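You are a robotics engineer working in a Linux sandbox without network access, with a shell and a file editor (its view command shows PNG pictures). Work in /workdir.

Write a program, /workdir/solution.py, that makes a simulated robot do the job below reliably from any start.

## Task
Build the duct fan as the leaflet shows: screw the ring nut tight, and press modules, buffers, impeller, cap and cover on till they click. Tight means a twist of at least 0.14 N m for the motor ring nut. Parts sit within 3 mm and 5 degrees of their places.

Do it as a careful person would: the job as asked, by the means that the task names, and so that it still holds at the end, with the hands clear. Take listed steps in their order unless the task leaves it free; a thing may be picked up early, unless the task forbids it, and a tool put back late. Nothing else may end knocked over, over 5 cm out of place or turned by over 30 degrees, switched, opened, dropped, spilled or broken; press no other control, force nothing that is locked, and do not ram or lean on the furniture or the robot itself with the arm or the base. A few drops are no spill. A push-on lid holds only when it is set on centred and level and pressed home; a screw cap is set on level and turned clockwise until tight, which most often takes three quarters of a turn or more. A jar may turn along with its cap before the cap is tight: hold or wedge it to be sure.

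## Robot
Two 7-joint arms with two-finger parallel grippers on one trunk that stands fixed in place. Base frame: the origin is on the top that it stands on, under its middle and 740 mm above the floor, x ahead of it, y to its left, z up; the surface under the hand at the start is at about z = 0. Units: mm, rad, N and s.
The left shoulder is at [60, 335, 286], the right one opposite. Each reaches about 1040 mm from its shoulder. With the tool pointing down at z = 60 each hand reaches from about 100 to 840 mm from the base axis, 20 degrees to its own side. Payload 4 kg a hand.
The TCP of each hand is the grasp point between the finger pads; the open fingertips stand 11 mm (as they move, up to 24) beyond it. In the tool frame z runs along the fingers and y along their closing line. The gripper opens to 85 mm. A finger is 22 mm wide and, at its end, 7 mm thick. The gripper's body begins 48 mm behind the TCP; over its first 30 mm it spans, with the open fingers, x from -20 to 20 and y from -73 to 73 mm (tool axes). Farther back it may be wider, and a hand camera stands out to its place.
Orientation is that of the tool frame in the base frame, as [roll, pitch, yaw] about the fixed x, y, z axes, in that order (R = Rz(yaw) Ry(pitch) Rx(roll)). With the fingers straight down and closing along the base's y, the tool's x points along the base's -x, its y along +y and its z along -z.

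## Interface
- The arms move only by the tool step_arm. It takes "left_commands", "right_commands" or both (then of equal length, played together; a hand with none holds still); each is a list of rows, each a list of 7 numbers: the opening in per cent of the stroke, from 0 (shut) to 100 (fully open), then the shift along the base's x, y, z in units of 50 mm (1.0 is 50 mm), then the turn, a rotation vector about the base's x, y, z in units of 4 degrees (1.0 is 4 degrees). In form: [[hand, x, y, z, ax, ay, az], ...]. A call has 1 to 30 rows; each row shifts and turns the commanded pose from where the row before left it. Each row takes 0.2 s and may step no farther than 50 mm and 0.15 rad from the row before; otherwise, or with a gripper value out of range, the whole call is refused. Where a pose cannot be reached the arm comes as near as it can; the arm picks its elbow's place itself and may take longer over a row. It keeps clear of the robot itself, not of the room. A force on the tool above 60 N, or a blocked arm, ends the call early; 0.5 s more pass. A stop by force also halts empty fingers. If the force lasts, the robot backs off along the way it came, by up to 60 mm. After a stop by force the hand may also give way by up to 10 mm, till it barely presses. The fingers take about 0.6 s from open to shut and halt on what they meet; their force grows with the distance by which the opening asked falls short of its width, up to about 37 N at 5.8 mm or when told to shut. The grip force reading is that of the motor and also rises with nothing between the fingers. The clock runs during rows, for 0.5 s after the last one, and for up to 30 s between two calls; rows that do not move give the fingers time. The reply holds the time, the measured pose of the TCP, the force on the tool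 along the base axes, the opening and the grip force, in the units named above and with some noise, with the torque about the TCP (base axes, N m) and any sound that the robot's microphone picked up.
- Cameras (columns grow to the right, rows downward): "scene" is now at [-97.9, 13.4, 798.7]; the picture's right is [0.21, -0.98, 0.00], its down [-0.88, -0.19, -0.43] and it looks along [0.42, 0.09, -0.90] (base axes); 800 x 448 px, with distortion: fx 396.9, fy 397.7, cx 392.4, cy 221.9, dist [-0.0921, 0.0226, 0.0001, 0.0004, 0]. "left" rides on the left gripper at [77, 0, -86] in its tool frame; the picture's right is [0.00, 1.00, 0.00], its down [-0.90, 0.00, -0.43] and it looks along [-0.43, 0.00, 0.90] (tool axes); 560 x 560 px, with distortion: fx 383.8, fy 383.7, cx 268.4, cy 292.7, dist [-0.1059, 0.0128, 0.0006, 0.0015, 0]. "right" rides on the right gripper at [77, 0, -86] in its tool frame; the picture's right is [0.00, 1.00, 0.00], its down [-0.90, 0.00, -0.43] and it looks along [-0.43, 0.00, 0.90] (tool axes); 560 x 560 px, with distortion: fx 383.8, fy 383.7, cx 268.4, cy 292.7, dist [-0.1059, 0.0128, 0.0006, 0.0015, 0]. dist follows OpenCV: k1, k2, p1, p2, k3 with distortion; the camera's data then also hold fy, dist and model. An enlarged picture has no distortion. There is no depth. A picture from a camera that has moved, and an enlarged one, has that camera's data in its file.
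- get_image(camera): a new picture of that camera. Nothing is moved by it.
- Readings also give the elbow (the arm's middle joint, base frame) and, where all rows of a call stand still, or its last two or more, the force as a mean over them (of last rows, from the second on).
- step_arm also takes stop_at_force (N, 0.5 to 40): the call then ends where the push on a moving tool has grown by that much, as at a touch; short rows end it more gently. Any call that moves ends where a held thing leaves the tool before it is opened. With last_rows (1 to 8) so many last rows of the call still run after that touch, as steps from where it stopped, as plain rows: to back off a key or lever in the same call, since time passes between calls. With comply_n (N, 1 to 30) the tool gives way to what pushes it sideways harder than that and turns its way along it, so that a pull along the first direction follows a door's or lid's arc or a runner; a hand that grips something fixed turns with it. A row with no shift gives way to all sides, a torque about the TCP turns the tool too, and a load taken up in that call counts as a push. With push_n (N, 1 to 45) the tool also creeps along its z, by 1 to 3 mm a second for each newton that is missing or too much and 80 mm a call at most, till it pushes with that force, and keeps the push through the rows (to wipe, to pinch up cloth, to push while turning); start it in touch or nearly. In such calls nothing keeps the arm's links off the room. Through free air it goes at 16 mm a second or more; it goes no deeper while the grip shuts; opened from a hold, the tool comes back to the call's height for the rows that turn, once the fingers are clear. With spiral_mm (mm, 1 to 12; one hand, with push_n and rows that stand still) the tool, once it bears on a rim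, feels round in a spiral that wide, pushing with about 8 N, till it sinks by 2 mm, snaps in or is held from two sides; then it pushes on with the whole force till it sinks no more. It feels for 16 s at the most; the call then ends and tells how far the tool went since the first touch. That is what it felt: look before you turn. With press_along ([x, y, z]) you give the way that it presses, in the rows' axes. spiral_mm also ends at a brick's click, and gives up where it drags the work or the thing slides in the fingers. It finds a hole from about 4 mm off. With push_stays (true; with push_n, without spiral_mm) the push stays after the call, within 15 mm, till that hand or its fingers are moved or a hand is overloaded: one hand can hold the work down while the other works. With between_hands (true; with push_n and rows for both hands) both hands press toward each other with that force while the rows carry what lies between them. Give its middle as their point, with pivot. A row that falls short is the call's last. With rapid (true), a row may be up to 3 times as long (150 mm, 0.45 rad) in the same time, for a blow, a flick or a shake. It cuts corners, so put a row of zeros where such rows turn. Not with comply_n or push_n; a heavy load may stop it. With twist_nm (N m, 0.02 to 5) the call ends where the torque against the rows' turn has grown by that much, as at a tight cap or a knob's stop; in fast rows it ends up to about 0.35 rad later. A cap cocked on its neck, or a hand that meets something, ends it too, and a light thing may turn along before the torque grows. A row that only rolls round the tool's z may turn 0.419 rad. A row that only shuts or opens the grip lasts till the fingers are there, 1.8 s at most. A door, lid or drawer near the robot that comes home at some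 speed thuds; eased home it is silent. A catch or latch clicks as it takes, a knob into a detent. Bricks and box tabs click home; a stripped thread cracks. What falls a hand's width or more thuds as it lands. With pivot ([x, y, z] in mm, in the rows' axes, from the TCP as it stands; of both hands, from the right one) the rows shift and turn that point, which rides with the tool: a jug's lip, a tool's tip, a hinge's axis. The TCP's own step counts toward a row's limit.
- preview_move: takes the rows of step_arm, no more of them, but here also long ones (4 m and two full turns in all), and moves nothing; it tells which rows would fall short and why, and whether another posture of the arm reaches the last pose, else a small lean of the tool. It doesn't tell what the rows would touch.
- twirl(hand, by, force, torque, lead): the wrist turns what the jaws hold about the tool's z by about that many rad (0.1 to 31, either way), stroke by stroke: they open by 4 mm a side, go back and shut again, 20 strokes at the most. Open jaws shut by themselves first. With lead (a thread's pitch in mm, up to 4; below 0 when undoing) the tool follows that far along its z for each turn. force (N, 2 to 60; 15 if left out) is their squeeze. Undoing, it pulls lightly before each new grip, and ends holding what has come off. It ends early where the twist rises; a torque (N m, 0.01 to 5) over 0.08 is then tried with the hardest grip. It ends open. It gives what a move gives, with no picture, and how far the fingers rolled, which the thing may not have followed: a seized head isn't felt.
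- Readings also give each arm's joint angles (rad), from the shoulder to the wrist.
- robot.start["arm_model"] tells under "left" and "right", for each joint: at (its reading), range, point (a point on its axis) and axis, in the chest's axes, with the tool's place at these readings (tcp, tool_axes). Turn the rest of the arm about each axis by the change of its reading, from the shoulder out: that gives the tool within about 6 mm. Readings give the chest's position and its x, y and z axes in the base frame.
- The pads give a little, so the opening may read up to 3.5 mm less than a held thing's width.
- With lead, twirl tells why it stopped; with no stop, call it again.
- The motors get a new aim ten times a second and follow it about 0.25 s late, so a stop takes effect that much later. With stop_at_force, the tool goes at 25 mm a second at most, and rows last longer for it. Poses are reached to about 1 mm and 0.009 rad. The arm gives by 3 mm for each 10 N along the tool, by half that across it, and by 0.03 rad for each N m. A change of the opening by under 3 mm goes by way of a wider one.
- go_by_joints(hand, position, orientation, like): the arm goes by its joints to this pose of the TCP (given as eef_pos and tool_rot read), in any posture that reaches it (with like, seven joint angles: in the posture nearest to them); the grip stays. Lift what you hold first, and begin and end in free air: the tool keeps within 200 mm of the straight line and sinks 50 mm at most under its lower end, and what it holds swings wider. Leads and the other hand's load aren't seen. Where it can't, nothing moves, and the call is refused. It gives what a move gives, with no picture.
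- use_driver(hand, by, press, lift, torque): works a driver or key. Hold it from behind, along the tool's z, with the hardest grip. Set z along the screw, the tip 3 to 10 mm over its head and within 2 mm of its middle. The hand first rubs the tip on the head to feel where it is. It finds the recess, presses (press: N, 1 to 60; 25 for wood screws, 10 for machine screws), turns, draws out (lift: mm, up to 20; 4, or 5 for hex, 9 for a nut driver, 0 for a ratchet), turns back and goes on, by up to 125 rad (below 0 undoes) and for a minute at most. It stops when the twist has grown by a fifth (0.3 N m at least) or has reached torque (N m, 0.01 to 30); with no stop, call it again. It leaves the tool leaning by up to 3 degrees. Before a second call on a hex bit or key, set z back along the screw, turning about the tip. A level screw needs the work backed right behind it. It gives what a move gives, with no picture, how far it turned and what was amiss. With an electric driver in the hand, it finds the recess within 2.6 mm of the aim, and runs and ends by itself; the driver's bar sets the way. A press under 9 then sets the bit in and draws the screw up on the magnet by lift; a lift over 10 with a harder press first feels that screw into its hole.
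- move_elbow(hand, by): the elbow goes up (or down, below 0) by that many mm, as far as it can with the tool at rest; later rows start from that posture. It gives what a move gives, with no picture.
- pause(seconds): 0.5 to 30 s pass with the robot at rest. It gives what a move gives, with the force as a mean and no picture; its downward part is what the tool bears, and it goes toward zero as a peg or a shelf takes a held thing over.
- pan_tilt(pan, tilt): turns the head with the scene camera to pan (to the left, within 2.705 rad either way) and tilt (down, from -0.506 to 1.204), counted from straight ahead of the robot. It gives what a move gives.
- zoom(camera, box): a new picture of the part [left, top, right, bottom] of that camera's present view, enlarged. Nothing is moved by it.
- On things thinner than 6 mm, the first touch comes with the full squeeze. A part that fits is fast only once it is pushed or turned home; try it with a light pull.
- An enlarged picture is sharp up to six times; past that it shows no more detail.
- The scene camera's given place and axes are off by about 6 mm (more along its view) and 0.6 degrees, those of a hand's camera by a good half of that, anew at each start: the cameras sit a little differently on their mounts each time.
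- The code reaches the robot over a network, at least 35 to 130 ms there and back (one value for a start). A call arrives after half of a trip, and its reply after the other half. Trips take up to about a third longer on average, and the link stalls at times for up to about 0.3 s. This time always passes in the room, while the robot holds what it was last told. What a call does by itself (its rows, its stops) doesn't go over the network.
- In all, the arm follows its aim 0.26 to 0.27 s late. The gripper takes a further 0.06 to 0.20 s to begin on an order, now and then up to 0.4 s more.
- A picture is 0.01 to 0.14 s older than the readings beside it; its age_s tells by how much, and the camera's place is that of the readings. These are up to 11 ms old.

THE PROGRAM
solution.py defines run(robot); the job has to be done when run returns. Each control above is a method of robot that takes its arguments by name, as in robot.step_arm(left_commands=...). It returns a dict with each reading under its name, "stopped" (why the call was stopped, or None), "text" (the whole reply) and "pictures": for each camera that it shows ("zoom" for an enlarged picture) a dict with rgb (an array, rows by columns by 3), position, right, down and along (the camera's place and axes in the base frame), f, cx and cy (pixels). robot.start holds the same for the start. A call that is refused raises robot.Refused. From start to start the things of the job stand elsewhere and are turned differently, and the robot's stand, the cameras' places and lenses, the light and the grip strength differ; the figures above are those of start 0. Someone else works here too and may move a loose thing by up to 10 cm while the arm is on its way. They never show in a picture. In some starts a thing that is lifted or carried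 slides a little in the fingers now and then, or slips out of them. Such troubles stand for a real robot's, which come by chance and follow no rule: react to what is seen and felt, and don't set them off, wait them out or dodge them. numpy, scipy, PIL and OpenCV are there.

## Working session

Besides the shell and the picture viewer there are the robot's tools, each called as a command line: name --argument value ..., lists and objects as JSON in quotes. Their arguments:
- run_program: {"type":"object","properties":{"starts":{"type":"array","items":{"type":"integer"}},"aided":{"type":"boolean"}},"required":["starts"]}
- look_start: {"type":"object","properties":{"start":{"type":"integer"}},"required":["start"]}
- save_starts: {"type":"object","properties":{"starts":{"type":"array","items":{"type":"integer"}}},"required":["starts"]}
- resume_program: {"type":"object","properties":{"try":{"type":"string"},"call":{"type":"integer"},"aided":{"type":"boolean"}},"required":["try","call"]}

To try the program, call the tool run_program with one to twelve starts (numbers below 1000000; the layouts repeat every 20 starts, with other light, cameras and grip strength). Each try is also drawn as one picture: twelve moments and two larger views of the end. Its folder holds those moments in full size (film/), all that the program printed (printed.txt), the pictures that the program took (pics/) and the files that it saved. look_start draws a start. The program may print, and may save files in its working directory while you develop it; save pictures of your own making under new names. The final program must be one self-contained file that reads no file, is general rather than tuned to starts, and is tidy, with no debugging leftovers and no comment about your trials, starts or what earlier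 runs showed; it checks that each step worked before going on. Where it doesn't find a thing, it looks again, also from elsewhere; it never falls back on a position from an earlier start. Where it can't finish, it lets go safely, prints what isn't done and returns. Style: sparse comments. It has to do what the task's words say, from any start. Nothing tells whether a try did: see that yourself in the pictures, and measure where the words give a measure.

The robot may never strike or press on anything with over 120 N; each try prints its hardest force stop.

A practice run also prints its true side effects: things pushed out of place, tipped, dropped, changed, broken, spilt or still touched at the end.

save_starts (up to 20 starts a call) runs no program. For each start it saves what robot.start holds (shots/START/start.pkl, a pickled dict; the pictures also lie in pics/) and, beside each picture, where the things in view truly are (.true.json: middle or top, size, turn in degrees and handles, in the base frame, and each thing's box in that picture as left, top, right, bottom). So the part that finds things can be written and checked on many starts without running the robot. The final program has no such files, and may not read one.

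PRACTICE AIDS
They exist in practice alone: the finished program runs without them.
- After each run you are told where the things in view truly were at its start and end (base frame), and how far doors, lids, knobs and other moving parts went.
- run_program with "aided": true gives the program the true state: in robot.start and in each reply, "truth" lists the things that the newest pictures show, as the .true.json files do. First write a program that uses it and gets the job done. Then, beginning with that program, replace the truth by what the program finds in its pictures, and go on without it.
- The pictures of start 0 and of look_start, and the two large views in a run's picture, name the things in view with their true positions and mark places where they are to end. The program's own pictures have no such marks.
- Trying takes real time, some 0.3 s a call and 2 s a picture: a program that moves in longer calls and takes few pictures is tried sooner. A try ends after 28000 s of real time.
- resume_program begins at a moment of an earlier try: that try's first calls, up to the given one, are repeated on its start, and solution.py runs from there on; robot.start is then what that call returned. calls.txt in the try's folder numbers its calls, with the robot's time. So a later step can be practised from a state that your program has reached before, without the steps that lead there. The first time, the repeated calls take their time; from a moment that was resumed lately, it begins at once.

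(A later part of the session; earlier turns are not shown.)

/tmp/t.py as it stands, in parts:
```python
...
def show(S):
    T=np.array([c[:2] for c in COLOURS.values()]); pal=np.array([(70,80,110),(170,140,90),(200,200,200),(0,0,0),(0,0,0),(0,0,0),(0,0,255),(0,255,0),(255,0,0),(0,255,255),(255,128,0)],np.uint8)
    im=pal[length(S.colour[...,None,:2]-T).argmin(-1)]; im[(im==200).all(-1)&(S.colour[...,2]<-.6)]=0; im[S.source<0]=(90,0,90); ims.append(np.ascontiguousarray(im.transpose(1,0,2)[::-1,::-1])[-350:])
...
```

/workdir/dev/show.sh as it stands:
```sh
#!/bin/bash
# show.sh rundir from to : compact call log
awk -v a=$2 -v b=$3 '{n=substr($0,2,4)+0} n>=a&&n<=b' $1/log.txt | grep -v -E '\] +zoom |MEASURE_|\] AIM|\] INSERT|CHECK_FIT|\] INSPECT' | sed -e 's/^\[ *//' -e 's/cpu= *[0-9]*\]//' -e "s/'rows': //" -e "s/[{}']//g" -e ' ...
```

```bash
cd /workdir; for s in 0 1 2 5 15 3 7 8; do echo "== $s"; r=runs/020_start$s; n=$(grep -m1 'SCREW' $r/log.txt | cut -c2-5); [ -n "$n" ] && dev/show.sh $r $((n-1)) $((n+70)) 250 | awk '/CHECK|check|PRINT/{print; exit} /twist_nm|stop_at|push_n/{print}' | sed -e 's/twist_nm: 0.28, //; s/open 0 d \[0. 0. 0.\]//; s/ r \[ 0. 0./ r/; s/open 5[0-9.]*//' | cut -c1-170 | awk 'NR<5||NR>7' | head -9; done
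```

```text
== 0
76 t= 149.7 left stop_at_force: 4, 7 open 0 d [ -0.12 -0.2 -12.06] r [-0. 0.01 0.09] -> pos [325.6 124.4 107.8] F [ 0.4 -0.3 0.4] Tz -0.01  q7 0.908 
77 t= 152.3 left stop_at_force: 4, 15 open 0 d [ 0. 0. -21.74] r [ 0. -0. -0.] -> pos [325. 124.9 96.2] F [ 0.8 0.2 -0.9] Tz 0.0  q7 0.906 STOP 10 (left hand): touch 
78 t= 154.9 left 9  r -154.7] -> pos [325.7 124.8 97. ] F [-0.3 -0.3 -0.7] Tz 0.01  q7 2.463 
83 t= 163.5 left 13  r -223.45] -> pos [324.6 124.6 97.1] F [ 0.8 -0.2 0.1] Tz 0.06  q7 3.065 left hand out of reach, approached as far as the arm can: row 2 (row 2: join
103 t= 185.9 left 13  r -223.45] -> pos [323.9 125.5 97.8] F [-0.5 1.4 2.5] Tz 0.03  q7 3.063 left hand out of reach, approached as far as the arm can: row 1 (row 1: join
108 t= 191.8 left 13  r -223.45] -> pos [324.1 124.4 97. ] F [-0.4 0.1 0.8] Tz -0.03  q7 3.063 left hand out of reach, approached as far as the arm can: row 1 (row 1: joi
113 t= 197.5 left 13  r -223.45] -> pos [324.1 124.2 96.6] F [-0.1 0.5 0.2] Tz 0.04  q7 3.061 left hand out of reach, approached as far as the arm can: row 1 (row 1: join
118 t= 203.7 left 13  r -223.45] -> pos [323.5 124.3 97. ] F [1. 1.6 0.1] Tz 0.01  q7 3.058 left hand out of reach, approached as far as the arm can: row 1 (row 1: joint 
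123 t= 209.9 left 13  r -223.45] -> pos [323.7 124.1 98. ] F [-0.9 0. 2.5] Tz -0.02  q7 3.058 left hand out of reach, approached as far as the arm can: row 1 (row 1: join
== 1
101 t= 206.3 left stop_at_force: 4, 6 open 0 d [ 0.02 -0. -11.73] r [-0.01 0.01 -0.01] -> pos [324.3 24.9 107.2] F [ 0.9 -0.7 -0.6] Tz -0.01  q7 0.709 
102 t= 209.5 left stop_at_force: 4, 15 open 0 d [ 0. 0. -21.21] r [ 0. -0. -0.] -> pos [325. 24.7 93.6] F [-1.5 1.2 0.4] Tz -0.04  q7 0.703 STOP 13 (left hand): touch 
103 t= 212.2 left 9  r -154.7] -> pos [325. 25.1 93.1] F [ 0.7 0.1 -0.8] Tz -0.02  q7 2.403 
108 t= 221.2 left 13  r -223.45] -> pos [324.8 26.2 93.7] F [ 6.3 -1. -0.2] Tz -0.01  q7 3.068 left hand out of reach, approached as far as the arm can: row 2 (row 2: joi
128 t= 246.0 left 13  r -223.45] -> pos [323.8 25.1 94. ] F [ 1.4 0.4 -0.3] Tz -0.01  q7 3.056 left hand out of reach, approached as far as the arm can: row 1 (row 1: joi
133 t= 251.2 left 13  r -223.45] -> pos [324.3 27. 94.7] F [ 2.7 -0.9 0.4] Tz 0.0  q7 3.058 left hand out of reach, approached as far as the arm can: row 1 (row 1: joint 
138 t= 256.7 left 13  r -223.45] -> pos [323.8 25.7 93.9] F [ 3.8 -0.9 0.5] Tz 0.04  q7 3.063 left hand out of reach, approached as far as the arm can: row 1 (row 1: join
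143 t= 262.2 left 13  r -223.45] -> pos [323.9 26.1 94.5] F [ 1.1 -3.5 0.2] Tz 0.03  q7 3.061 left hand out of reach, approached as far as the arm can: row 1 (row 1: join
148 t= 267.6 left 13  r -223.45] -> pos [323.4 25.2 95.1] F [ 3.1 -1.6 2.3] Tz -0.01  q7 3.06 left hand out of reach, approached as far as the arm can: row 1 (row 1: join
== 2
78 t= 158.8 left stop_at_force: 4, 7 open 0 d [ -0.65 -0.45 -12.06] r [-0.01 -0.01 0.02] -> pos [326.3 25.2 105.8] F [-0.4 0. -0.2] Tz 0.04  q7 -1.091 
79 t= 161.5 left stop_at_force: 4, 15 open 0 d [ 0. 0. -21.27] r [ 0. -0. 0.] -> pos [325.2 24.2 95.4] F [-0.2 1.3 -0.5] Tz 0.02  q7 -1.093 STOP 11 (left hand): touch 
80 t= 162.7 left 3  r -51.57] -> pos [324.8 25. 95.5] F [-0.4 0.3 -1. ] Tz 0.01  q7 -0.744 
86 t= 169.9 PRINT ring nut: was refused: row 1 steps farther than a row can; nothing moved
== 5
98 t= 201.5 left stop_at_force: 4, 7 open 0 d [ 0.85 -0.58 -12.01] r01 -0.01] -> pos [276.4 -24.1 107.8] F [-0.5 -0.2 -0.1] Tz 0.01  q7 -1.285 
99 t= 204.4 left stop_at_force: 4, 15 open 0 d [ 0. 0. -21.59] -> pos [276.2 -24.6 94.1] F [ 0.1 -0.5 0.5] Tz -0.01  q7 -1.288 STOP 12 (left hand): touch 
100 t= 205.4 left 2  r -34.38] -> pos [276. -24.5 94. ] F [ 0.3 -0.2 0.4] Tz -0.03  q7 -1.051 
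106 t= 213.2 PRINT ring nut: was refused: row 1 steps farther than a row can; nothing moved
== 15
84 t= 162.0 left stop_at_force: 4, 7 open 0 d [ 0.87 -0.5 -12.13] r [-0. -0. -0.02] -> pos [ 276.3 -126.6 108.1] F [ 0. -0.4 0.5] Tz -0.02  q7 0.433 
85 t= 164.7 left stop_at_force: 4, 15 open 0 d [ 0. 0. -22.22] r [ 0. -0. 0.] -> pos [ 276. -126.7 94.3] F [-0.3 -0.3 0.7] Tz -0.03  q7 0.431 STOP 11 (left hand): touch 
86 t= 167.1 left 8  r -137.51] -> pos [ 275.3 -125.2 93.7] F [-2.8 4.6 -0.9] Tz 0.01  q7 2.075 
91 t= 176.2 left 13  r -223.45] -> pos [ 275. -124.4 95.3] F [ 1.1 -0.2 -0.4] Tz -0.02  q7 3.061 left hand out of reach, approached as far as the arm can: row 4 (row 4: j
111 t= 198.1 left 13  r -223.45] -> pos [ 275.8 -125.1 95. ] F [-0.4 -1. 2.7] Tz 0.01  q7 3.065 left hand out of reach, approached as far as the arm can: row 1 (row 1: jo
116 t= 203.8 left 13  r -223.45] -> pos [ 275.2 -125.4 95.2] F [ 0.8 0.3 -0.6] Tz 0.0  q7 3.065 left hand out of reach, approached as far as the arm can: row 1 (row 1: jo
121 t= 208.7 left 13  r -223.45] -> pos [ 275.4 -125.5 96.3] F [ 0.3 0.4 -0.3] Tz -0.04  q7 3.061 left hand out of reach, approached as far as the arm can: row 1 (row 1: 
126 t= 213.9 left 13  r -223.45] -> pos [ 274.3 -125.3 94.9] F [-0.1 0.2 -0.2] Tz -0.01  q7 3.058 left hand out of reach, approached as far as the arm can: row 1 (row 1: 
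131 t= 219.6 left 13  r -223.45] -> pos [ 274.3 -125.2 95.2] F [ 2.4 -1. 0.7] Tz 0.05  q7 3.065 left hand out of reach, approached as far as the arm can: row 1 (row 1: jo
== 3
80 t= 150.7 right stop_at_force: 4, 7 open 0 d [ 0.04 0.14 -12.12] r [ 0. -0.01 0.04] -> pos [325.4 223.5 108.2] F [ 0.7 -0.4 -0.2] Tz -0.04  q7 -1.887 
81 t= 153.8 right stop_at_force: 4, 15 open 0 d [ 0. 0. -21.92] r [ 0. -0. -0.] -> pos [325.8 223.5 94.3] F [ 0.1 1.2 -0.5] Tz 0.02  q7 -1.885 STOP 13 (right hand): touch
86 t= 164.8 right 11  r -189.08] -> pos [325.7 224.4 93.7] F [ 3.7 -0.7 -1.4] Tz 0.01  q7 -0.878 
91 t= 174.2 right 10  r -171.89] -> pos [324.7 225.2 93.1] F [ 0.9 -0.6 0.5] Tz 0.0  q7 -1.002 
111 t= 215.0 right 10  r -171.89] -> pos [324.6 224.3 90.5] F [ 3.6 -1.4 -0.7] Tz 0.0  q7 -0.993 
116 t= 226.7 right 30  r -171.89] -> pos [324.9 224.8 89.9] F [-0.4 0.1 -0.2] Tz -0.19  q7 -0.84 STOP 23 (right hand): the torque grew by the amount asked 
120 t= 232.0 right 11  r -63.03] -> pos [324.3 224.9 91.8] F [-1.2 0.9 -0.4] Tz -0.11  q7 -0.866 STOP 2 (right hand): the torque grew by the amount asked 
124 t= 234.4 check_fit TROUBLE the ring nut is not home
== 7
75 t= 141.3 right stop_at_force: 4, 7 open 0 d [ 1.19 -0.41 -12.15] r [-0. 0. 0.09] -> pos [324.8 123.5 105.9] F [-0.4 -1.1 0.3] Tz 0.03  q7 1.583 
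76 t= 144.2 right stop_at_force: 4, 15 open 0 d [ 0. 0. -21.28] -> pos [324.9 124.6 94.9] F [-0.3 0.2 0.4] Tz -0.03  q7 1.578 STOP 12 (right hand): touch 
77 t= 147.5 right 11  r -189.08] -> pos [325. 125.4 94.2] F [ 1.1 -1.1 -1.1] Tz 0.01  q7 -0.977 
82 t= 157.8 right 8  r -137.51] -> pos [324.5 125.1 93.6] F [-2.4 1. 0.5] Tz 0.03  q7 -0.632 
102 t= 197.3 right 9  r -154.7] -> pos [324.7 124.3 92.8] F [-1.4 2.1 1.3] Tz 0.02  q7 -0.705 
107 t= 207.3 right 9  r -154.7] -> pos [324.6 125.1 92.1] F [ 1.2 -1.1 1. ] Tz 0.01  q7 -0.735 
112 t= 216.8 right 29  r -166.16] -> pos [324.9 124.4 92. ] F [-0.3 -0.7 0.5] Tz -0.09  q7 0.173 STOP 11 (right hand): the torque grew by the amount asked 
116 t= 221.5 right 21  r -120.32] -> pos [325.1 124.2 92.1] F [-0.3 -1.3 2.4] Tz -0.03  q7 0.148 STOP 2 (right hand): the torque grew by the amount asked 
120 t= 223.6 check_fit TROUBLE the ring nut is not home
== 8
78 t= 141.2 right stop_at_force: 4, 15 open 0 d [ 0. 0. -21.62] r -0.] -> pos [325. 125. 96.4] F [-0.9 -0.9 0.4] Tz -0.01  q7 -0.243 STOP 10 (right hand): touch 
79 t= 158.6 right push_n: 10, spiral_mm: 3, 6  -> pos [325. 123.6 92.4] F [-0.5 -2.5 9.3] Tz 0.06  q7 -0.265 the right tool went since the first touch: [0.0, -1.6, -0.8]
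80 t= 160.2 right 5  r -85.94] -> pos [324.2 124.6 92.3] F [0.5 0.3 6.5] Tz -0.01  q7 -1.054 
85 t= 169.8 right 8  r -137.51] -> pos [324.7 124.3 91.7] F [ 1.7 -1.5 0.6] Tz -0.07  q7 -0.656 
105 t= 206.7 right 9  r -154.7] -> pos [324.2 124.6 90.3] F [-0.5 0.8 0.4] Tz 0.04  q7 -0.688 
110 t= 216.3 right 9  r -154.7] -> pos [325. 125.5 89.7] F [ 1.2 -1.2 -0.6] Tz 0.06  q7 -0.679 
115 t= 225.1 right 9  r -154.7] -> pos [324.4 125. 89.6] F [-1.1 1. 0.2] Tz 0.07  q7 -0.737 
120 t= 232.9 right 27  r -154.7] -> pos [324.8 125.3 89.4] F [1. 0.8 0. ] Tz 0.02  q7 0.586 STOP 3 (right hand): the torque grew by the amount asked 
124 t= 237.2 right 25  r -143.24] -> pos [325.2 124.5 89.3] F [ 0.1 0.5 -1. ] Tz -0.39  q7 0.562 STOP 2 (right hand): the torque grew by the amount asked 
```

```bash
cd /workdir; cat > dev/ev.sh <<'E'
#!/bin/bash
# ev.sh rundir from to width: events only
dev/show.sh $1 ${2:-0} ${3:-9999} 400 | grep -E 'PRINT|TAKE|PUT_ASIDE|SURVEY|REFUSED|= inspected|= load|= check|heard|PRESS|housing False|Error|spiral' | sed -e 's/ d[0-9][0-9][0-9]_[a-z_]*/&@/' -e 's/_[a-z_]*@//' -e 's/t= *[0-9.]* //' -e 's/ ev -*[0-9]*//' -e 's/push_n: 10, spiral_mm: 3, 6 open 0 d \[0. 0. 0.\]/SPIRAL/' -e 's/(\(left\|right\) hand): it sank and bears again, or is held from two sides//' -e 's/the [a-z]* tool went since the first touch://' -e 's/ Tz [-0-9.]* open [0-9.]* q7 [-0-9.]*//' | cut -c1-${4:-190}
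E
chmod +x dev/ev.sh; dev/ev.sh runs/020_start7 100 262
```

```text
120 = check ring nut clicked False sup 0.56 d012 [0.06 0.03 0.66] 0.4 mid [324.17 124.73 73.21] lean 0.4 err [-0.83 -0.27 1.21] tt 0
120 PRINT ring nut: the ring nut is not home
126 = inspected True left ring nut sup 0.58 d013 mid [325.24 124.84 71.2 ] lean 0.0 err [ 0.24 -0.16 -0.8 ] tt 0
126 TAKE ring nut right cost 2.1 width 54.5 opening 70.5 tool lean 0 held lean 0 [ 0. -0. 24.43]
136 = load ring nut sup 0.46 d014 in tool [ 1.43 -0.09 23.13] 0.0 alt 0.46/0.50 [ 0.85 -0.01 -0.91] 1.5 mid [322.39 126.08 121.21] lean 0.2 err [-1.61 0.08 0.21] tt 1
139 = load ring nut sup 0.47 d015 in tool [ 1.43 -0.14 23.13] 0.0 alt 0.47/0.49 [ 1.15 -0. -1.27] 1.9 mid [322.69 125.02 102.96] lean 0.2 err [-1.31 0.02 0.96] tt 1
140 = housing False right sup 0.07 d016 [327.44 122.28 -0.92] [0.01 0.01 0.63] [[325.0, 125.0, 75.0]]
151 = check ring nut clicked False sup 0.59 d018 [-0.03 -0.14 0.63] 0.6 mid [323.5 125.3 74.8] lean 0.7 err [-0.5 0.3 1.8] tt 1
151 PRINT ring nut: the ring nut is not home
156 = inspected True left ring nut sup 0.57 d019 mid [324.65 124.6 72.9 ] lean 0.0 err [ 0.65 -0.4 -0.1 ] tt 1
156 TAKE ring nut right cost 2.0 width 54.5 opening 70.5 tool lean 0 held lean 0 [ 0. 0. 24.43]
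166 = load ring nut sup 0.38 d020 in tool [ 0.51 -0.05 22.42] 0.0 alt 0.38/0.47 [-0.09 -0.09 0.94] 1.4 mid [323.05 124.39 121.75] lean 0.1 err [ 0.05 -0.61 2.75] tt 1
169 = load ring nut sup 0.38 d021 in tool [ 0.49 -0.08 22.42] 0.0 alt 0.38/0.47 [-0.13 -0.09 1. ] 1.4 mid [322.59 124.61 105.27] lean 0.1 err [-0.41 -0.39 2.27] tt 1
170 = housing False right sup 0.09 d022 [325.22 123.57 5.16] [0.01 0.02 0.84] [[322.0, 125.0, 76.0]]
181 = check ring nut clicked True sup 0.59 d024 [ 0.04 -0.04 0.49] 0.4 mid [324.74 124.65 72.91] lean 0.5 err [-0.26 -0.35 0.91] tt 0
189 = inspected True right terminal block sup 0.55 d025 mid [ 198.25 -359.84 8.75] lean 90.0 err [ 0.25 0.16 -0.25] tt 90
189 PRINT terminal block: there is no way to take hold of the terminal block
197 = inspected True right terminal block sup 0.48 d026 mid [ 198.13 -359.78 8.75] lean 90.0 err [ 0.13 0.22 -0.25] tt 90
197 PRINT terminal block: there is no way to take hold of the terminal block
205 = inspected True right terminal block sup 0.50 d027 mid [ 198.01 -359.75 8.75] lean 90.0 err [ 0.01 0.25 -0.25] tt 90
205 PRINT terminal block: there is no way to take hold of the terminal block
213 = inspected True right terminal block sup 0.50 d028 mid [ 198.17 -359.85 8.75] lean 90.0 err [ 0.17 0.15 -0.25] tt 90
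213 PRINT terminal block: there is no way to take hold of the terminal block
221 = inspected True right terminal block sup 0.51 d029 mid [ 198.09 -360.03 8.75] lean 90.0 err [ 0.09 -0.03 -0.25] tt 90
221 PRINT terminal block: there is no way to take hold of the terminal block
229 = inspected True right terminal block sup 0.50 d030 mid [ 198.05 -359.89 8.75] lean 90.0 err [ 0.05 0.11 -0.25] tt 90
229 PRINT terminal block: there is no way to take hold of the terminal block
237 = inspected True right terminal block sup 0.51 d031 mid [ 198.12 -359.9 8.75] lean 90.0 err [ 0.12 0.1 -0.25] tt 90
237 PRINT terminal block: there is no way to take hold of the terminal block
245 = inspected True right terminal block sup 0.48 d032 mid [ 198.08 -359.79 8.75] lean 90.0 err [ 0.08 0.21 -0.25] tt 90
245 PRINT terminal block: there is no way to take hold of the terminal block
253 = inspected True right terminal block sup 0.49 d033 mid [ 198.06 -359.79 8.75] lean 90.0 err [ 0.06 0.21 -0.25] tt 90
253 PRINT terminal block: there is no way to take hold of the terminal block
261 = inspected True right terminal block sup 0.49 d034 mid [ 198.08 -359.81 8.75] lean 90.0 err [ 0.08 0.19 -0.25] tt 90
261 PRINT terminal block: there is no way to take hold of the terminal block
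261 PRINT Stopped: the terminal block could not be fitted.
262 PRINT Not fitted: terminal block, humidity module, timer module, rubber buffer, impeller, shaft cap, air guide ring, cover
```

```bash
cd /workdir; dev/ev.sh runs/020_start8 0 617 175 | sed -e 's/= inspected/=I/; s/= load/=L/; s/rubber //; s/ module//; s/in tool//; s/mid \[[^]]*\]//'; dev/show.sh runs/020_start7 133 136 200
```

```text
22 SURVEY [motor, ring nut, terminal block, humidity, timer module, buffer, impeller, shaft cap, air guide ring, cover]
35 =I True left motor sup 0.60 d001  lean 0.0 err [-0.18 -0.29 -0.75] tt 0
35 TAKE motor left cost 0.3 width 6 opening 22 tool lean 0 held lean 0 [ 0. 0. 75.16]
44 =L motor sup 0.64 d002  [-0.86 -0.12 76.61] 0.0 alt 0.64/0.67 [ 0.3 -0. -0.71] 0.0  lean 0.2 err [-0.88 -0.54 -2.32] tt 0
47 =L motor sup 0.63 d003  [-0.85 -0.09 76.61] 0.0 alt 0.63/0.70 [ 0.29 0. -0.95] 0.1  lean 0.3 err [-0.88 -0.05 -1.23] tt 0
55 = check motor clicked True sup 0.71 d006 [ 0.05 -0.15 -0.27] 0.1  lean 0.1 err [-0.28 -0.17 -2.61] tt 0
60 =I True left ring nut sup 0.61 d007  lean 0.0 err [-0.2 0.02 -0.4 ] tt 0
60 TAKE ring nut right cost 1.2 width 54.5 opening 70.5 tool lean 0 held lean 0 [ 0. 0. 24.43]
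71 =L ring nut sup 0.47 d008  [ 0.03 1.05 21.94] 0.0 alt 0.47/0.57 [-0.34 0.04 0.66] 0.3  lean 0.2 err [ 0.45 -0.56 1.88] tt 0
75 =L ring nut sup 0.47 d009  [ 0.11 1.08 21.94] 0.0 alt 0.47/0.53 [0.06 0.02 0.16] 0.8  lean 0.2 err [ 0.89 -0.79 1.29] tt 0
79 right SPIRAL -> pos [325. 123.6 92.4] F [-0.5 -2.5 9.3]  [0.0, -1.6, -0.8]
128 = check ring nut clicked True sup 0.59 d012 [0.63 0.21 0.18] 0.1  lean 0.1 err [ 1.5 0.07 -0.15] tt 0
133 =I True right terminal block sup 0.62 d013  lean 0.0 err [ 0.15 -0.49 -0.6 ] tt 0
133 TAKE terminal block left cost 7.4 width 18 opening 34 tool lean 8 held lean 8 [ 2.09 0. 33.9 ]
144 =L terminal block sup 0.68 d014  [ 0.73 -0.24 35.07] 8.0 alt 0.68/0.70 [-0.12 -0.02 0.36] 0.4  lean 0.2 err [ 0.32 0.19 -1.29] tt 0
144 PUT_ASIDE 
155 =I True right terminal block sup 0.67 d015  lean 0.0 err [ 0.78 -0.5 -0.6 ] tt 0
155 TAKE terminal block right cost 0.9 width 18 opening 34 tool lean 0 held lean 0 [ 0. -0. 34.05]
164 =L terminal block sup 0.59 d016  [ 0. 1.1 33.82] 0.0 alt 0.59/0.68 [0.36 0.05 0.03] 1.7  lean 0.2 err [ 1.88 -0.37 1.03] tt 0
167 =L terminal block sup 0.64 d017  [ 0.09 1.17 33.82] 0.0 alt 0.64/0.64 [ 0.28 -0.02 -0.04] 1.4  lean 0.2 err [ 0.72 -1.13 0.07] tt 0
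171 right SPIRAL -> pos [392.3 124.3 102.2] F [-0.4 -0.8 1.3] STOP 6   [0.2, -0.3, -4.0] | heard: snap
175 = check terminal block clicked True sup 0.62 d020 [-0.44 0.03 0.17] 0.5  lean 0.6 err [ 1.14 -1.05 0.53] tt 0
179 =I True right humidity sup 0.78 d021  lean 0.0 err [ 0.12 0.02 -0.65] tt 0
179 TAKE humidity left cost 7.5 width 18 opening 34 tool lean 16 held lean 16 [ 4.13 0. 33.47]
191 =L humidity sup 0.52 d022  [ 3.78 0.04 34.49] 16.0 alt 0.52/0.79 [-2.51 -0.14 0.65] 0.3  lean 0.1 err [-1.38 -0.67 -1.68] tt 
191 PUT_ASIDE 
202 =I True right humidity sup 0.81 d023  lean 0.0 err [ 0.22 0.48 -0.65] tt 0
202 TAKE humidity right cost 1.0 width 18 opening 34 tool lean 0 held lean 0 [ 0. -0. 34.05]
206 PRINT humidity: the humidity module is no longer where it was
211 =I False right humidity sup 0.06 d024  lean 0.0 err [-28.78 54.48 -0.65] tt 0
211 SURVEY [humidity]
224 =I True right humidity sup 0.83 d025  lean 0.0 err [ 0.51 -0.49 -0.65] tt 0
224 TAKE humidity left cost 2.3 width 18 opening 34 tool lean 0 held lean 0 [ 0. 0. 34.05]
234 =L humidity sup 0.78 d026  [-1.9 -0.12 36.09] 0.0 alt 0.78/0.80 [ 0.14 0.01 -0.3 ] 0.2  lean 0.1 err [ 0.05 0.23 -2.2 ] tt 0
237 =L humidity sup 0.79 d027  [-1.85 -0.19 36.09] 0.0 alt 0.79/0.83 [ 0.61 0.05 -0.75] 0.2  lean 0.2 err [ 0.8 -0.47 -1.97] tt 0
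240 left stop_at_force: 4, 9 open 0 d [ 0. 0. -13.25] r [ 0. -0. 0.] -> pos [324. 58.2 102.3] F [0.6 0.2 1. ] STOP 9 (left hand): touch heard: snap
244 = check humidity clicked True sup 0.85 d030 [0.52 0.02 0.52] 0.1  lean 0.1 err [ 0.42 0.02 -1.42] tt 0
249 =I True right timer sup 0.80 d031  lean 13.0 err [0.93 0.51 1.58] tt 12
249 TAKE timer right cost 0.7 width 18 opening 34 tool lean 13 held lean 0 [ 0. 0. 34.05]
257 =L timer sup 0.41 d032  [ 0.66 1.07 32.4 ] 0.0 alt 0.41/0.73 [-0.95 0.08 1.63] 0.7  lean 13.0 err [-0.5 1.19 2.06] tt 12
260 =L timer sup 0.41 d033  [ 0.48 1.24 32.4 ] 0.0 alt 0.41/0.70 [-0.54 -0.04 1.49] 0.9  lean 0.1 err [0.37 1.04 1.92] tt 2
263 right stop_at_force: 4, 10 open 0 d [ 0. 0. -13.51] -> pos [325.3 192.3 102.6] F [-0.3 -0.1 1.8] STOP 10 (right hand): touch heard: snap
267 = check timer clicked True sup 0.80 d036 [0.53 0.02 0.3 ] 0.3  lean 0.2 err [1.04 1.23 0.18] tt 0
273 =I True left buffer sup 0.82 d037  lean 0.0 err [-0.58 -0.11 -0.1 ] tt 0
273 TAKE buffer left cost 6.2 width 18 opening 34 tool lean 8 held lean 8 [ 1.67 0. 30.93]
282 =L buffer sup 0.59 d038  [-0.11 -0.12 32.54] 8.0 alt 0.59/0.72 [-1.33 -0.11 2.07] 1.8  lean 0.1 err [-1.11 -0.85 -1.44] tt 0
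282 PUT_ASIDE 
292 =I True right buffer sup 0.76 d039  lean 0.0 err [ 0.26 0.29 -0.1 ] tt 0
292 TAKE buffer left cost 0.7 width 18 opening 34 tool lean 0 held lean 0 [ 0. 0. 31.05]
303 =L buffer sup 0.69 d040  [-1.2 -0.15 31.39] 0.0 alt 0.69/0.76 [-0.85 -0.05 1.51] 1.8  lean 0.4 err [-0.31 1.06 -2.6 ] tt 0
306 =L buffer sup 0.64 d041  [-1.23 -0.18 31.39] 0.0 alt 0.64/0.73 [-0.82 -0.03 1.53] 2.0  lean 0.1 err [ 0.49 1.04 -2.63] tt 0
309 left stop_at_force: 4, 12 open 0 d [ 0. 0. -17.37] -> pos [390.5 190.7 97.3] F [ 0.5 -0.2 0.3] STOP 12 (left hand): touch heard: snap
313 = check buffer clicked True sup 0.68 d044 [ 0.57 0.38 -0.17] 0.4  lean 0.4 err [ 0.48 0.21 -1.48] tt 0
317 =I True left buffer sup 0.75 d045  lean 0.0 err [ 0.09 -0.18 -0.1 ] tt 0
317 TAKE buffer left cost 0.5 width 18 opening 34 tool lean 0 held lean 0 [ 0. 0. 31.05]
326 =L buffer sup 0.64 d046  [-1.04 -0.17 32.52] 0.0 alt 0.64/0.73 [-0.93 0.01 1.17] 0.5  lean 0.1 err [ 0.58 0.52 -1.54] tt 2
329 =L buffer sup 0.50 d047  [-1.21 0.01 32.52] 0.0 alt 0.50/0.67 [-1.18 -0.16 2.33] 2.4  lean 0.2 err [ 0.14 -0.43 -1.41] tt 2
333 left SPIRAL -> pos [389.7 58.4 99.2] F [-1.1 -0.5 0.8] STOP 6   [0.1, -0.1, -0.8] | heard: snap
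337 = check buffer clicked True sup 0.75 d050 [0.05 0.1 0.55] 0.4  lean 0.4 err [ 0.54 0.3 -1.09] tt 0
341 =I True left buffer sup 0.77 d051  lean 90.0 err [-0.44 -0.73 0.92] tt 90
341 PRINT buffer: there is no way to take hold of the rubber buffer
347 =I True left buffer sup 0.76 d052  lean 90.0 err [-0.9 -0.09 0.92] tt 90
347 TAKE buffer right cost 10.2 width 18 opening 34 tool lean 58 held lean 32 [-0.36 0. 33.23]
355 PRINT buffer: the fingers met something on their way down
366 =I True left buffer sup 0.68 d053  lean 90.0 err [-0.55 -0.48 0.92] tt 90
366 PRINT buffer: there is no way to take hold of the rubber buffer
372 =I True left buffer sup 0.69 d054  lean 90.0 err [-0.71 -0.54 0.92] tt 90
372 PRINT buffer: there is no way to take hold of the rubber buffer
378 =I True left buffer sup 0.69 d055  lean 90.0 err [-0.73 -0.39 0.92] tt 90
378 PRINT buffer: there is no way to take hold of the rubber buffer
384 =I True left buffer sup 0.69 d056  lean 90.0 err [-0.75 -0.51 0.92] tt 90
384 TAKE buffer right cost 13.2 width 18 opening 34 tool lean 66 held lean 24 [ 1.12 -0. 34.01]
391 PRINT buffer: the fingers met something on their way down
398 =I True left buffer sup 0.65 d057  lean 90.0 err [-0.69 -0.36 0.92] tt 90
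398 TAKE buffer left cost 13.2 width 18 opening 34 tool lean 66 held lean 24 [-1.12 -0. 34.01]
405 PRINT buffer: the fingers met something on their way down
411 =I True left buffer sup 0.81 d058  lean 90.0 err [-0.56 -0.79 0.92] tt 90
411 PRINT buffer: there is no way to take hold of the rubber buffer
417 =I True left buffer sup 0.77 d059  lean 90.0 err [-0.87 -0.14 0.92] tt 90
417 TAKE buffer left cost 14.2 width 18 opening 34 tool lean 58 held lean 32 [ 0.36 -0. 33.23]
425 =L buffer sup 0.75 d060  [-2.75 0.09 39.05] 31.2 alt 0.29/0.75 [-0.47 -0.17 4.14] 0.8  lean 89.2 err [-1.2 -0.22 -3.62] tt 90
425 PUT_ASIDE 
436 =I True left buffer sup 0.69 d061  lean 0.0 err [-0.37 -0.3 -0.1 ] tt 180
436 TAKE buffer left cost 0.4 width 18 opening 34 tool lean 0 held lean 0 [ 0. -0. 31.05]
445 =L buffer sup 0.59 d062  [-1.4 -0.17 32.22] 0.0 alt 0.59/0.62 [-0. 0.06 -0.19] 0.8  lean 0.2 err [-0.52 0.72 -2.16] tt 178
448 =L buffer sup 0.62 d063  [-1.41 -0.22 32.22] 0.0 alt 0.62/0.65 [-0.47 -0.02 1.01] 1.9  lean 0.0 err [-2.18 -0.57 -2.4 ] tt 178
452 left SPIRAL -> pos [259.2 59.2 97.5] F [-0.3 0.6 0.7] STOP 6   [-0.2, -0.2, -0.9] | heard: snap
456 = check buffer clicked True sup 0.74 d066 [-0.4 0.52 0.13] 0.3  lean 0.3 err [-0.75 -0.56 -2.11] tt 180
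461 =I True right buffer sup 0.74 d067  lean 0.0 err [ 0.28 0.05 -0.1 ] tt 0
461 TAKE buffer right cost 0.4 width 18 opening 34 tool lean 0 held lean 0 [ 0. 0. 31.05]
469 =L buffer sup 0.77 d068  [-0.8 1.06 30.08] 0.0 alt 0.77/0.83 [-0.18 0.02 -0.07] 1.0  lean 0.1 err [ 0.03 -0.95 -0.59] tt 0
473 =L buffer sup 0.69 d069  [-0.85 1.08 30.08] 0.0 alt 0.69/0.75 [-0.18 -0.01 -0.03] 1.1  lean 0.2 err [-1.78 0.88 -1.05] tt 1
477 right SPIRAL -> pos [256. 192.2 98.9] F [ 0.3 -0.1 1.3] STOP 6   [-3.9, -0.3, -9.3]
479 right push_n: 15, 8 open 0 d [0. 0. 0.] -> pos [256.5 192.6 96.9] F [-0.2 -5. 15.2] heard: snap
480 right 1 open 26 d [0. 0. 0.] -> pos [256.4 192.4 96.9] F [-0.8 0.5 0.2] heard: pop
483 = check buffer clicked True sup 0.76 d072 [-0.19 -0.47 -0.06] 0.1  lean 0.1 err [-0.5 0.27 0.51] tt 0
489 =I True right impeller sup 0.61 d073  lean 0.0 err [-0.23 0.87 0.05] tt 0
489 TAKE impeller right cost 0.4 width 39.5 opening 55.5 tool lean 0 held lean 0 [ 0. -0. 37.35]
498 =L impeller sup 0.67 d074  [ 0.68 1.04 36.06] 0.0 alt 0.67/0.68 [-0.16 0.02 0.26] 0.1  lean 0.1 err [-0.32 -0.19 0.62] tt 0
502 =L impeller sup 0.59 d075  [ 0.75 1.05 36.06] 0.0 alt 0.59/0.62 [-0.16 -0.04 0.35] 0.1  lean 0.1 err [-0.6 0.1 0.73] tt 0
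506 right SPIRAL -> pos [323.2 126.8 116.6] F [ 0.2 -0.9 0.5] STOP 6   [-0.3, -0.5, -30.7] | heard: snap
510 = check impeller clicked True sup 0.64 d078 [ 0.12 -0.12 -0.17] 0.1  lean 0.1 err [-1.04 0.01 0.34] tt 0
516 =I True right shaft cap sup 0.59 d079  lean 0.0 err [ 0.22 0.39 -1. ] tt 0
516 TAKE shaft cap right cost 0.5 width 24 opening 40 tool lean 0 held lean 0 [ 0. 0. 27.77]
526 =L shaft cap sup 0.50 d080  [-0.2 1.03 26.64] 0.0 alt 0.50/0.52 [ 0.23 0.07 -0.53] 0.6  lean 0.0 err [ 0.91 -0.72 -0.25] tt 0
529 =L shaft cap sup 0.48 d081  [-0.18 1.08 26.64] 0.0 alt 0.48/0.53 [ 0.47 0.04 -0.93] 0.4  lean 0.2 err [ 0.69 -1.14 -0.98] tt 0
533 right SPIRAL -> pos [325.3 125.5 132. ] F [ 0.6 -0.4 0.4] STOP 6   [1.2, -1.9, -6.3]
537 PRESS 
541 right push_n: 20, 8 open 9 d [0. 0. 0.] -> pos [325.3 126.1 142.4] F [-4.7 -5.4 20.9] heard: snap
544 = check shaft cap clicked True sup 0.56 d084 [ 0.47 -0.14 0.52] 0.1  lean 0.1 err [ 0.15 -0.58 -0.24] tt 0
550 =I True left air guide ring sup 0.62 d085  lean 0.0 err [-0.41 0.21 -0.5 ] tt 0
550 TAKE air guide ring left cost 0.5 width 3.5 opening 22 tool lean 0 held lean 0 [ 0. -48.8 52.11]
559 =L air guide ring sup 0.42 d086  [ -0.43 -49. 54.01] 0.0 alt 0.42/0.70 [ 0.23 0.6 -1.61] 0.0  lean 0.2 err [-0.48 1.38 -2.56] tt 0
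563 =L air guide ring sup 0.51 d087  [ -0.4 -48.97 54.01] 0.0 alt 0.51/0.67 [ 0.27 0.66 -1.36] 0.1  lean 0.2 err [-0.54 0.42 -1.89] tt 0
571 = check air guide ring clicked True sup 0.76 d090 [-0.43 -0.37 0.27] 0.1  lean 0.1 err [-0.37 0.09 -1.13] tt 0
575 =I True left cover sup 0.72 d091  lean 0.0 err [-0.57 -0.22 -1. ] tt 0
577 TAKE cover left cost 8.1 width 44 opening 60 tool lean 24 held lean 24 [26.44 -0. 78.12]
586 =L cover sup 0.28 d093  [26.7 -0. 79.29] 24.0 alt 0.28/0.66 [-0.07 -0.75 -0.91] 0.1  lean 0.1 err [-0.72 -0.57 -2.49] tt 0
586 PRINT cover: the cover is not seen in the fingers
586 PUT_ASIDE 
595 =I True left cover sup 0.62 d094  lean 0.0 err [ 0.44 -0.41 -1. ] tt 0
597 TAKE cover left cost 1.1 width 44 opening 60 tool lean 0 held lean 0 [ 0. -0. 81.74]
606 =L cover sup 0.53 d096  [ 0.21 -0.14 82.93] 0.0 alt 0.53/0.77 [-0.09 0.15 -0.4 ] 0.1  lean 0.2 err [-0.75 0.23 -1.96] tt 0
610 =L cover sup 0.51 d097  [ 0.24 -0.18 82.92] 0.0 alt 0.51/0.69 [-0.15 0.19 -0.46] 0.1  lean 0.3 err [ 0.38 0.2 -1.73] tt 0
613 left push_n: 10, 8 open 0 d [0. 0. 0.] -> pos [325.6 125.2 149.9] F [-1.6 2.4 9.6] heard: snap
616 = check cover clicked True sup 0.79 d098 [0.28 0. 0.92] 0.1  lean 0.1 err [ 0.4 -0.03 -1.4 ] tt 0
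617 PRINT The fan is built.
133 t= 252.9 right stop_at_force: 4, 8 open 70 d [ 0. 0. -30.] -> pos [321.6 125.8 88.9] F [ 0.1 -0.1 -0.2] Tz 0.0 open 70.4 q7 -0.808 
134 t= 254.6 right 1 open 0 d [0. 0. 0.] -> pos [321.9 125.1 88.7] F [ 0.9 -0.6 0.8] Tz 0.02 open 54.2 q7 -0.803 
135 t= 255.9 right 3 open 0 d [ 0. 0. 49.52] -> pos [321.8 125.6 137.4] F [-0.5 0.5 -4.3] Tz -0.03 open 54.2 q7 -0.799 
136 t= 255.9 = load ring nut sup 0.46 ev 36 d014_load_ring_nut in tool [ 1.43 -0.09 23.13] 0.0 alt 0.46/0.50 [ 0.85 -0.01 -0.91] 1.5 mid [322.39 126.08 121.21] lean 0.2 err [-1.61 0.08 0.21] tt 1
```

```bash
cd /workdir; dev/ev.sh runs/020_start3 180 521 160 | sed -e 's/= inspected/=I/; s/= load/=L/; s/rubber //; s/ module//; s/in tool//; s/mid \[.*//' | grep -v '=I True'; dev/show.sh runs/020_start8 352 356 200; dev/show.sh runs/020_start8 389 391 200;  dev/show.sh runs/020_start8 403 405 200; grep -h calibrated runs/020*/log.txt | cut -c26-120
```

```text
180 TAKE terminal block right cost 8.4 width 18 opening 34 tool lean 18 held lean 0 [ 0. -0. 34.05]
185 PRINT terminal block: the fingers met something on their way down
190 TAKE terminal block right cost 8.1 width 18 opening 34 tool lean 20 held lean 0 [ 0. 0. 34.05]
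195 PRINT terminal block: the fingers met something on their way down
200 TAKE terminal block right cost 9.6 width 18 opening 34 tool lean 33 held lean 45 [10.61 0. 29.66]
208 =L terminal block sup 0.57 d024  [ 9.01 0.34 31.03] 45.0 alt 0.57/0.60 [ 0.66 0.34 -1.48] 0.4 
208 PUT_ASIDE 
218 TAKE terminal block right cost 0.8 width 18 opening 34 tool lean 0 held lean 0 [ 0. -0. 34.05]
227 =L terminal block sup 0.65 d026  [ 0.26 0.58 35.39] 0.0 alt 0.65/0.66 [ 0.33 0.03 -0.14] 1.6 
231 =L terminal block sup 0.63 d027  [ 0.29 0.61 35.39] 0.0 alt 0.63/0.67 [ 0.44 -0.01 -0.16] 1.8 
235 right SPIRAL -> pos [392.2 225. 102.2] F [-1.1 -1.6 2.3] STOP 6   [0.0, -0.3, -4.0] | heard: snap | hardest press of base, trunk or arm so far: 70 N | stops
239 = check terminal block clicked True sup 0.62 d030 [-0.43 -0.03 -0.24] 0.6 
244 TAKE humidity right cost 7.0 width 18 opening 34 tool lean 4 held lean 24 [-6.1 0. 32.75]
253 =L humidity sup 0.59 d032  [-7.53 0.42 33.23] 24.0 alt 0.59/0.79 [ 1.34 0.09 -1.51] 0.6 
253 PUT_ASIDE 
263 TAKE humidity right cost 1.4 width 18 opening 34 tool lean 0 held lean 0 [ 0. -0. 34.05]
273 =L humidity sup 0.74 d034  [ 0.23 0.5 35.23] 0.0 alt 0.74/0.77 [-0.21 0.04 0.08] 0.4 
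276 =L humidity sup 0.74 d035  [ 0.23 0.62 35.23] 0.0 alt 0.74/0.76 [ 0.22 0.01 -0.4 ] 0.1 
279 right stop_at_force: 4, 10 open 0 d [ 0. 0. -13.92] -> pos [324.7 158.3 102.1] F [-0.2 -0.3 0.4] STOP 10 (right hand): touch heard: snap | hardest press of 
283 = check humidity clicked True sup 0.78 d038 [-0.51 0.01 0.29] 0.1 
289 TAKE timer right cost 1.7 width 18 opening 34 tool lean 0 held lean 0 [ 0. -0. 34.05]
298 =L timer sup 0.66 d040  [-0.83 0.54 35.05] 0.0 alt 0.66/0.77 [ 0.23 0.02 -0.59] 0.3 
301 =L timer sup 0.60 d041  [-0.83 0.56 35.05] 0.0 alt 0.60/0.71 [ 0.68 0. -1.07] 0.0 
305 right SPIRAL -> pos [325.5 292.8 101.8] F [-0.4 -0.1 1.7] STOP 6   [-0.1, 0.0, -0.4] | heard: snap | hardest press of base, trunk or arm so far: 70 N | stop
309 = check timer clicked True sup 0.76 d044 [-0.53 -0.02 0.1 ] 0.3 
315 TAKE buffer right cost 4.6 width 18 opening 34 tool lean 0 held lean 0 [ 0. -0. 31.05]
326 =L buffer sup 0.62 d046  [-2.71 0.54 32.85] 0.0 alt 0.62/0.66 [-0.81 -0. 1.38] 1.5 
330 =L buffer sup 0.58 d047  [-2.56 0.62 32.85] 0.0 alt 0.58/0.65 [-0.59 0.03 0.29] 1.7 
334 right SPIRAL -> pos [259.9 160.8 98.4] F [-0.2 -0.6 1. ] STOP 6   [-0.4, -0.8, -10.3] | heard: snap | hardest press of base, trunk or arm so far: 70 N | sto
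338 = check buffer clicked True sup 0.70 d050 [-0.02 -0.05 0.43] 0.3 
343 TAKE buffer left cost 0.3 width 18 opening 34 tool lean 0 held lean 0 [ 0. -0. 31.05]
352 =L buffer sup 0.72 d052  [-3.06 -0.14 31.65] 0.0 alt 0.72/0.75 [-0.42 0.01 0.91] 2.3 
355 =L buffer sup 0.66 d053  [-3.05 -0.13 31.65] 0.0 alt 0.66/0.69 [-0.4 0.03 0.84] 2.2 
359 left SPIRAL -> pos [391. 161.3 96.9] F [-0.3 -0.2 1.8] STOP 6   [-0.4, -1.3, -10.7] | heard: snap | hardest press of base, trunk or arm so far: 70 N | stops
363 = check buffer clicked True sup 0.72 d056 [-0.13 0.01 0.64] 0.3 
368 TAKE buffer right cost 1.0 width 18 opening 34 tool lean 0 held lean 0 [ 0. 0. 31.05]
377 =L buffer sup 0.73 d058  [-1.89 0.52 31.72] 0.0 alt 0.73/0.80 [-0.54 0.01 0.42] 1.0 
381 =L buffer sup 0.63 d059  [-1.97 0.56 31.72] 0.0 alt 0.63/0.70 [-0.42 -0.04 0.36] 1.0 
384 right stop_at_force: 4, 12 open 0 d [ 0. 0. -17.33] -> pos [260.2 290.8 98.2] F [-0.7 -0.8 3.1] heard: snap | hardest press of base, trunk or arm so far: 70
388 = check buffer clicked True sup 0.78 d062 [ 0.03 -0.03 0.7 ] 0.1 
393 TAKE buffer right cost 6.0 width 18 opening 34 tool lean 0 held lean 0 [ 0. -0. 31.05]
402 =L buffer sup 0.69 d064  [-0.58 0.52 32.39] 0.0 alt 0.69/0.75 [-0.54 0. 0.46] 1.2 
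405 =L buffer sup 0.60 d065  [-0.61 0.57 32.39] 0.0 alt 0.60/0.69 [-0.96 -0.06 1.73] 2.3 
409 right SPIRAL -> pos [390.3 290.7 98.9] F [ 0.2 -1.3 1. ] STOP 6   [0.1, -0.2, -10.7] | heard: snap | hardest press of base, trunk or arm so far: 70 N | stop
413 = check buffer clicked True sup 0.69 d068 [ 0.32 -0.45 -0.03] 0.4 
419 TAKE impeller right cost 0.7 width 39.5 opening 55.5 tool lean 0 held lean 0 [ 0. -0. 37.35]
430 =L impeller sup 0.58 d070  [-0.15 0.49 38.24] 0.0 alt 0.58/0.65 [ 0.33 -0.01 -0.36] 0.3 
434 =L impeller sup 0.63 d071  [-0.16 0.44 38.23] 0.0 alt 0.63/0.66 [ 0.14 -0.02 -0.04] 0.3 
437 right stop_at_force: 4, 26 open 0 d [ 0. 0. -38.55] r [ 0. 0. -0.] -> pos [323.8 224.8 116.9] F [ 1.1 0.7 -0.9] STOP 26 (right hand): touch heard: snap | ha
441 = check impeller clicked True sup 0.58 d074 [-0.16 0.05 -0.23] 0.3 
448 TAKE shaft cap left cost 2.1 width 24 opening 40 tool lean 0 held lean 0 [ 0. 0. 27.77]
458 =L shaft cap sup 0.53 d076  [-1.18 -0.11 29.29] 0.0 alt 0.53/0.55 [ 0.08 0.01 -0.27] 0.6 
461 =L shaft cap sup 0.56 d077  [-1.13 -0.09 29.29] 0.0 alt 0.56/0.59 [ 0.29 0. -0.55] 0.3 
465 left push_n: 10, 8 open 0 d [0. 0. 0.] -> pos [323.7 224.5 132.2] F [-2.5 0.4 9.7] heard: snap | hardest press of base, trunk or arm so far: 70 N | stops so
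469 = check shaft cap clicked True sup 0.62 d080 [-0.04 0.05 0.85] 0.2 
473 TAKE air guide ring left cost 1.1 width 3.5 opening 22 tool lean 0 held lean 0 [ 0. -48.8 52.11]
483 =L air guide ring sup 0.46 d082  [ -0.41 -48.77 52.64] 0.0 alt 0.46/0.69 [ 0.28 0.64 -0.94] 0.1 
487 =L air guide ring sup 0.48 d083  [ -0.39 -48.78 52.63] 0.0 alt 0.48/0.66 [ 0.28 0.62 -0.96] 0.1 
491 left SPIRAL -> pos [367.7 202.2 119.1] F [-0.6 -0.7 0.9] STOP 6   [-0.2, 1.9, -5.0] | hardest press of base, trunk or arm so far: 70 N | stops so far: 4
496 = check air guide ring clicked True sup 0.65 d086 [ 0.03 -0. 0.11] 0.4 
502 TAKE cover left cost 5.2 width 44 opening 60 tool lean 0 held lean 0 [ 0. 0. 81.74]
511 =L cover sup 0.56 d089  [ 1.26 -0.14 81.64] 0.0 alt 0.56/0.59 [-0.07 0.02 0.01] 0.1 
515 =L cover sup 0.63 d090  [ 1.31 -0.17 81.64] 0.0 alt 0.63/0.63 [-0.04 -0. -0.04] 0.1 
517 left stop_at_force: 4, 9 open 0 d [ 0. 0. -12.77] -> pos [324.4 224.9 148.8] F [-0.1 -2.3 -5.2] STOP 9 (left hand): touch heard: snap | hardest press of bas
520 = check cover clicked True sup 0.78 d091 [ 0.47 -0.22 0.01] 0.0 
521 PRINT The fan is built.
352 t= 662.5 right stop_at_force: 5, 21 open 34 d [ 0. 0. -80.28] -> pos [ 203.5 -157.7 56.3] F [ 0.4 -0.6 -0.5] Tz 0.02 open 33.8 q7 -0.14 
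354 t= 663.6 right 2 open 34 d [-1.6 -0.52 0.02] r [-0. 0.01 -0.62] -> pos [ 202. -158.5 56.6] F [ 0.1 -0.8 0.6] Tz 0.01 open 33.8 q7 -0.138 
355 t= 665.5 right stop_at_force: 4, 8 open 34 d [ 0. 0. -30.] r [ 0. 0. -0.] -> pos [ 202.2 -158.4 37.6] F [ 0.4 -0.2 1.6] Tz -0.02 open 33.8 q7 -0.127 STOP 7 (right hand): touch 
355 t= 665.5 take TROUBLE the fingers met something on their way down
355 t= 665.5 PRINT rubber buffer: the fingers met something on their way down
356 t= 667.3 right 6 open 34 d [ 0. 0. 117.85] r [ 0. -0. -0.] -> pos [ 202.1 -158.8 155.5] F [ 0. -0.5 0.2] Tz -0.01 open 33.8 q7 -0.213 
390 t= 742.2 right 2 open 34 d [ 0.04 -0.08 0.02] r [-0. -0.01 -0.35] -> pos [ 206.7 -158.4 54.6] F [ 0.3 -0.6 -0.8] Tz 0.01 open 33.8 q7 -0.119 
391 t= 743.2 right stop_at_force: 4, 8 open 34 d [ 0. 0. -30.] r [ 0. -0. 0.] -> pos [ 206.8 -158.5 54. ] F [0.2 0.4 1.4] Tz -0.02 open 33.8 q7 -0.119 STOP 2 (right hand): touch 
391 t= 743.2 take TROUBLE the fingers met something on their way down
391 t= 743.2 PRINT rubber buffer: the fingers met something on their way down
404 t= 780.0 left 2 open 34 d [ 0.99 0.08 -0. ] r [-0. -0. -0.28] -> pos [ 206.9 -158.8 54.3] F [ 0. -0.1 -0.3] Tz -0.03 open 33.9 q7 2.491 
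405 t= 782.6 left stop_at_force: 4, 8 open 34 d [ 0. 0. -30.] -> pos [ 207. -158.6 26.6] F [-1.4 -0.3 0.5] Tz 0.02 open 33.9 q7 2.503 STOP 8 (left hand): touch 
405 t= 782.6 take TROUBLE the fingers met something on their way down
405 t= 782.6 PRINT rubber buffer: the fingers met something on their way down
 calibrated left [325.78 124.96  -0.37] [0.   0.   0.02] [ 0.65 -0.91  6.76] [0.18 0.27 0.09]
 calibrated right [325.07 124.62   0.52] [ 0.    0.   -0.16] [ 3.18 -1.67 -5.74] [ 0.29  0.16 -
 calibrated left [324.52  25.03  -1.01] [ 0.    0.   -0.09] [-1.38 -3.38  2.04] [0.08 0.41 0.55
 calibrated right [325.34  25.14  -0.33] [ 0.    0.   -0.04] [-0.85  0.63 -1.71] [ 0.08 -0.23  
 calibrated left [ 275.07 -125.19   -1.61] [0.   0.   0.06] [ 0.84 -0.99  3.7 ] [-0.34 -0.17 -0
 calibrated right [ 275.49 -125.92   -0.07] [0.   0.   0.13] [-4.65 -1.07  2.96] [-0.19  0.23 -
 calibrated left [325.59  25.11  -0.25] [0.   0.   0.19] [2.43 2.84 4.05] [ 0.1   0.35 -0.16]
 calibrated right [325.01  24.77  -0.81] [0.   0.   0.23] [-3.29 -1.63  2.06] [ 0.15  0.13 -0.1
 calibrated left [325.64 224.4   -1.54] [0.   0.   0.06] [0.83 0.51 2.44] [ 0.28  0.08 -0.26]
 calibrated right [325.28 225.18  -1.24] [ 0.    0.   -0.05] [-0.03  1.8  -2.12] [-0.06 -0.08  
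 calibrated left [274.73 -24.38  -1.32] [ 0.    0.   -0.02] [0.5  2.45 2.53] [-0.16  0.05  0.02
 calibrated right [275.12 -24.9    1.24] [ 0.    0.   -0.28] [-4.98  0.8  -3.72] [ 0.1  -0.03  
 calibrated left [324.72 124.59  -0.93] [ 0.    0.   -0.02] [-1.13  1.5  -4.48] [0.15 0.01 0.04
 calibrated right [324.4  124.94   0.98] [0.   0.   0.09] [ 1.78  3.53 -1.93] [ 0.06 -0.09 -0.0
 calibrated left [324.87 124.95  -1.4 ] [0.   0.   0.16] [ 3.05  4.24 -3.31] [ 0.31  0.33 -0.  
 calibrated right [325.53 125.23   1.34] [0.  0.  0.3] [ 2.04  3.23 -1.82] [-0.26 -0.3  -0.22]
```

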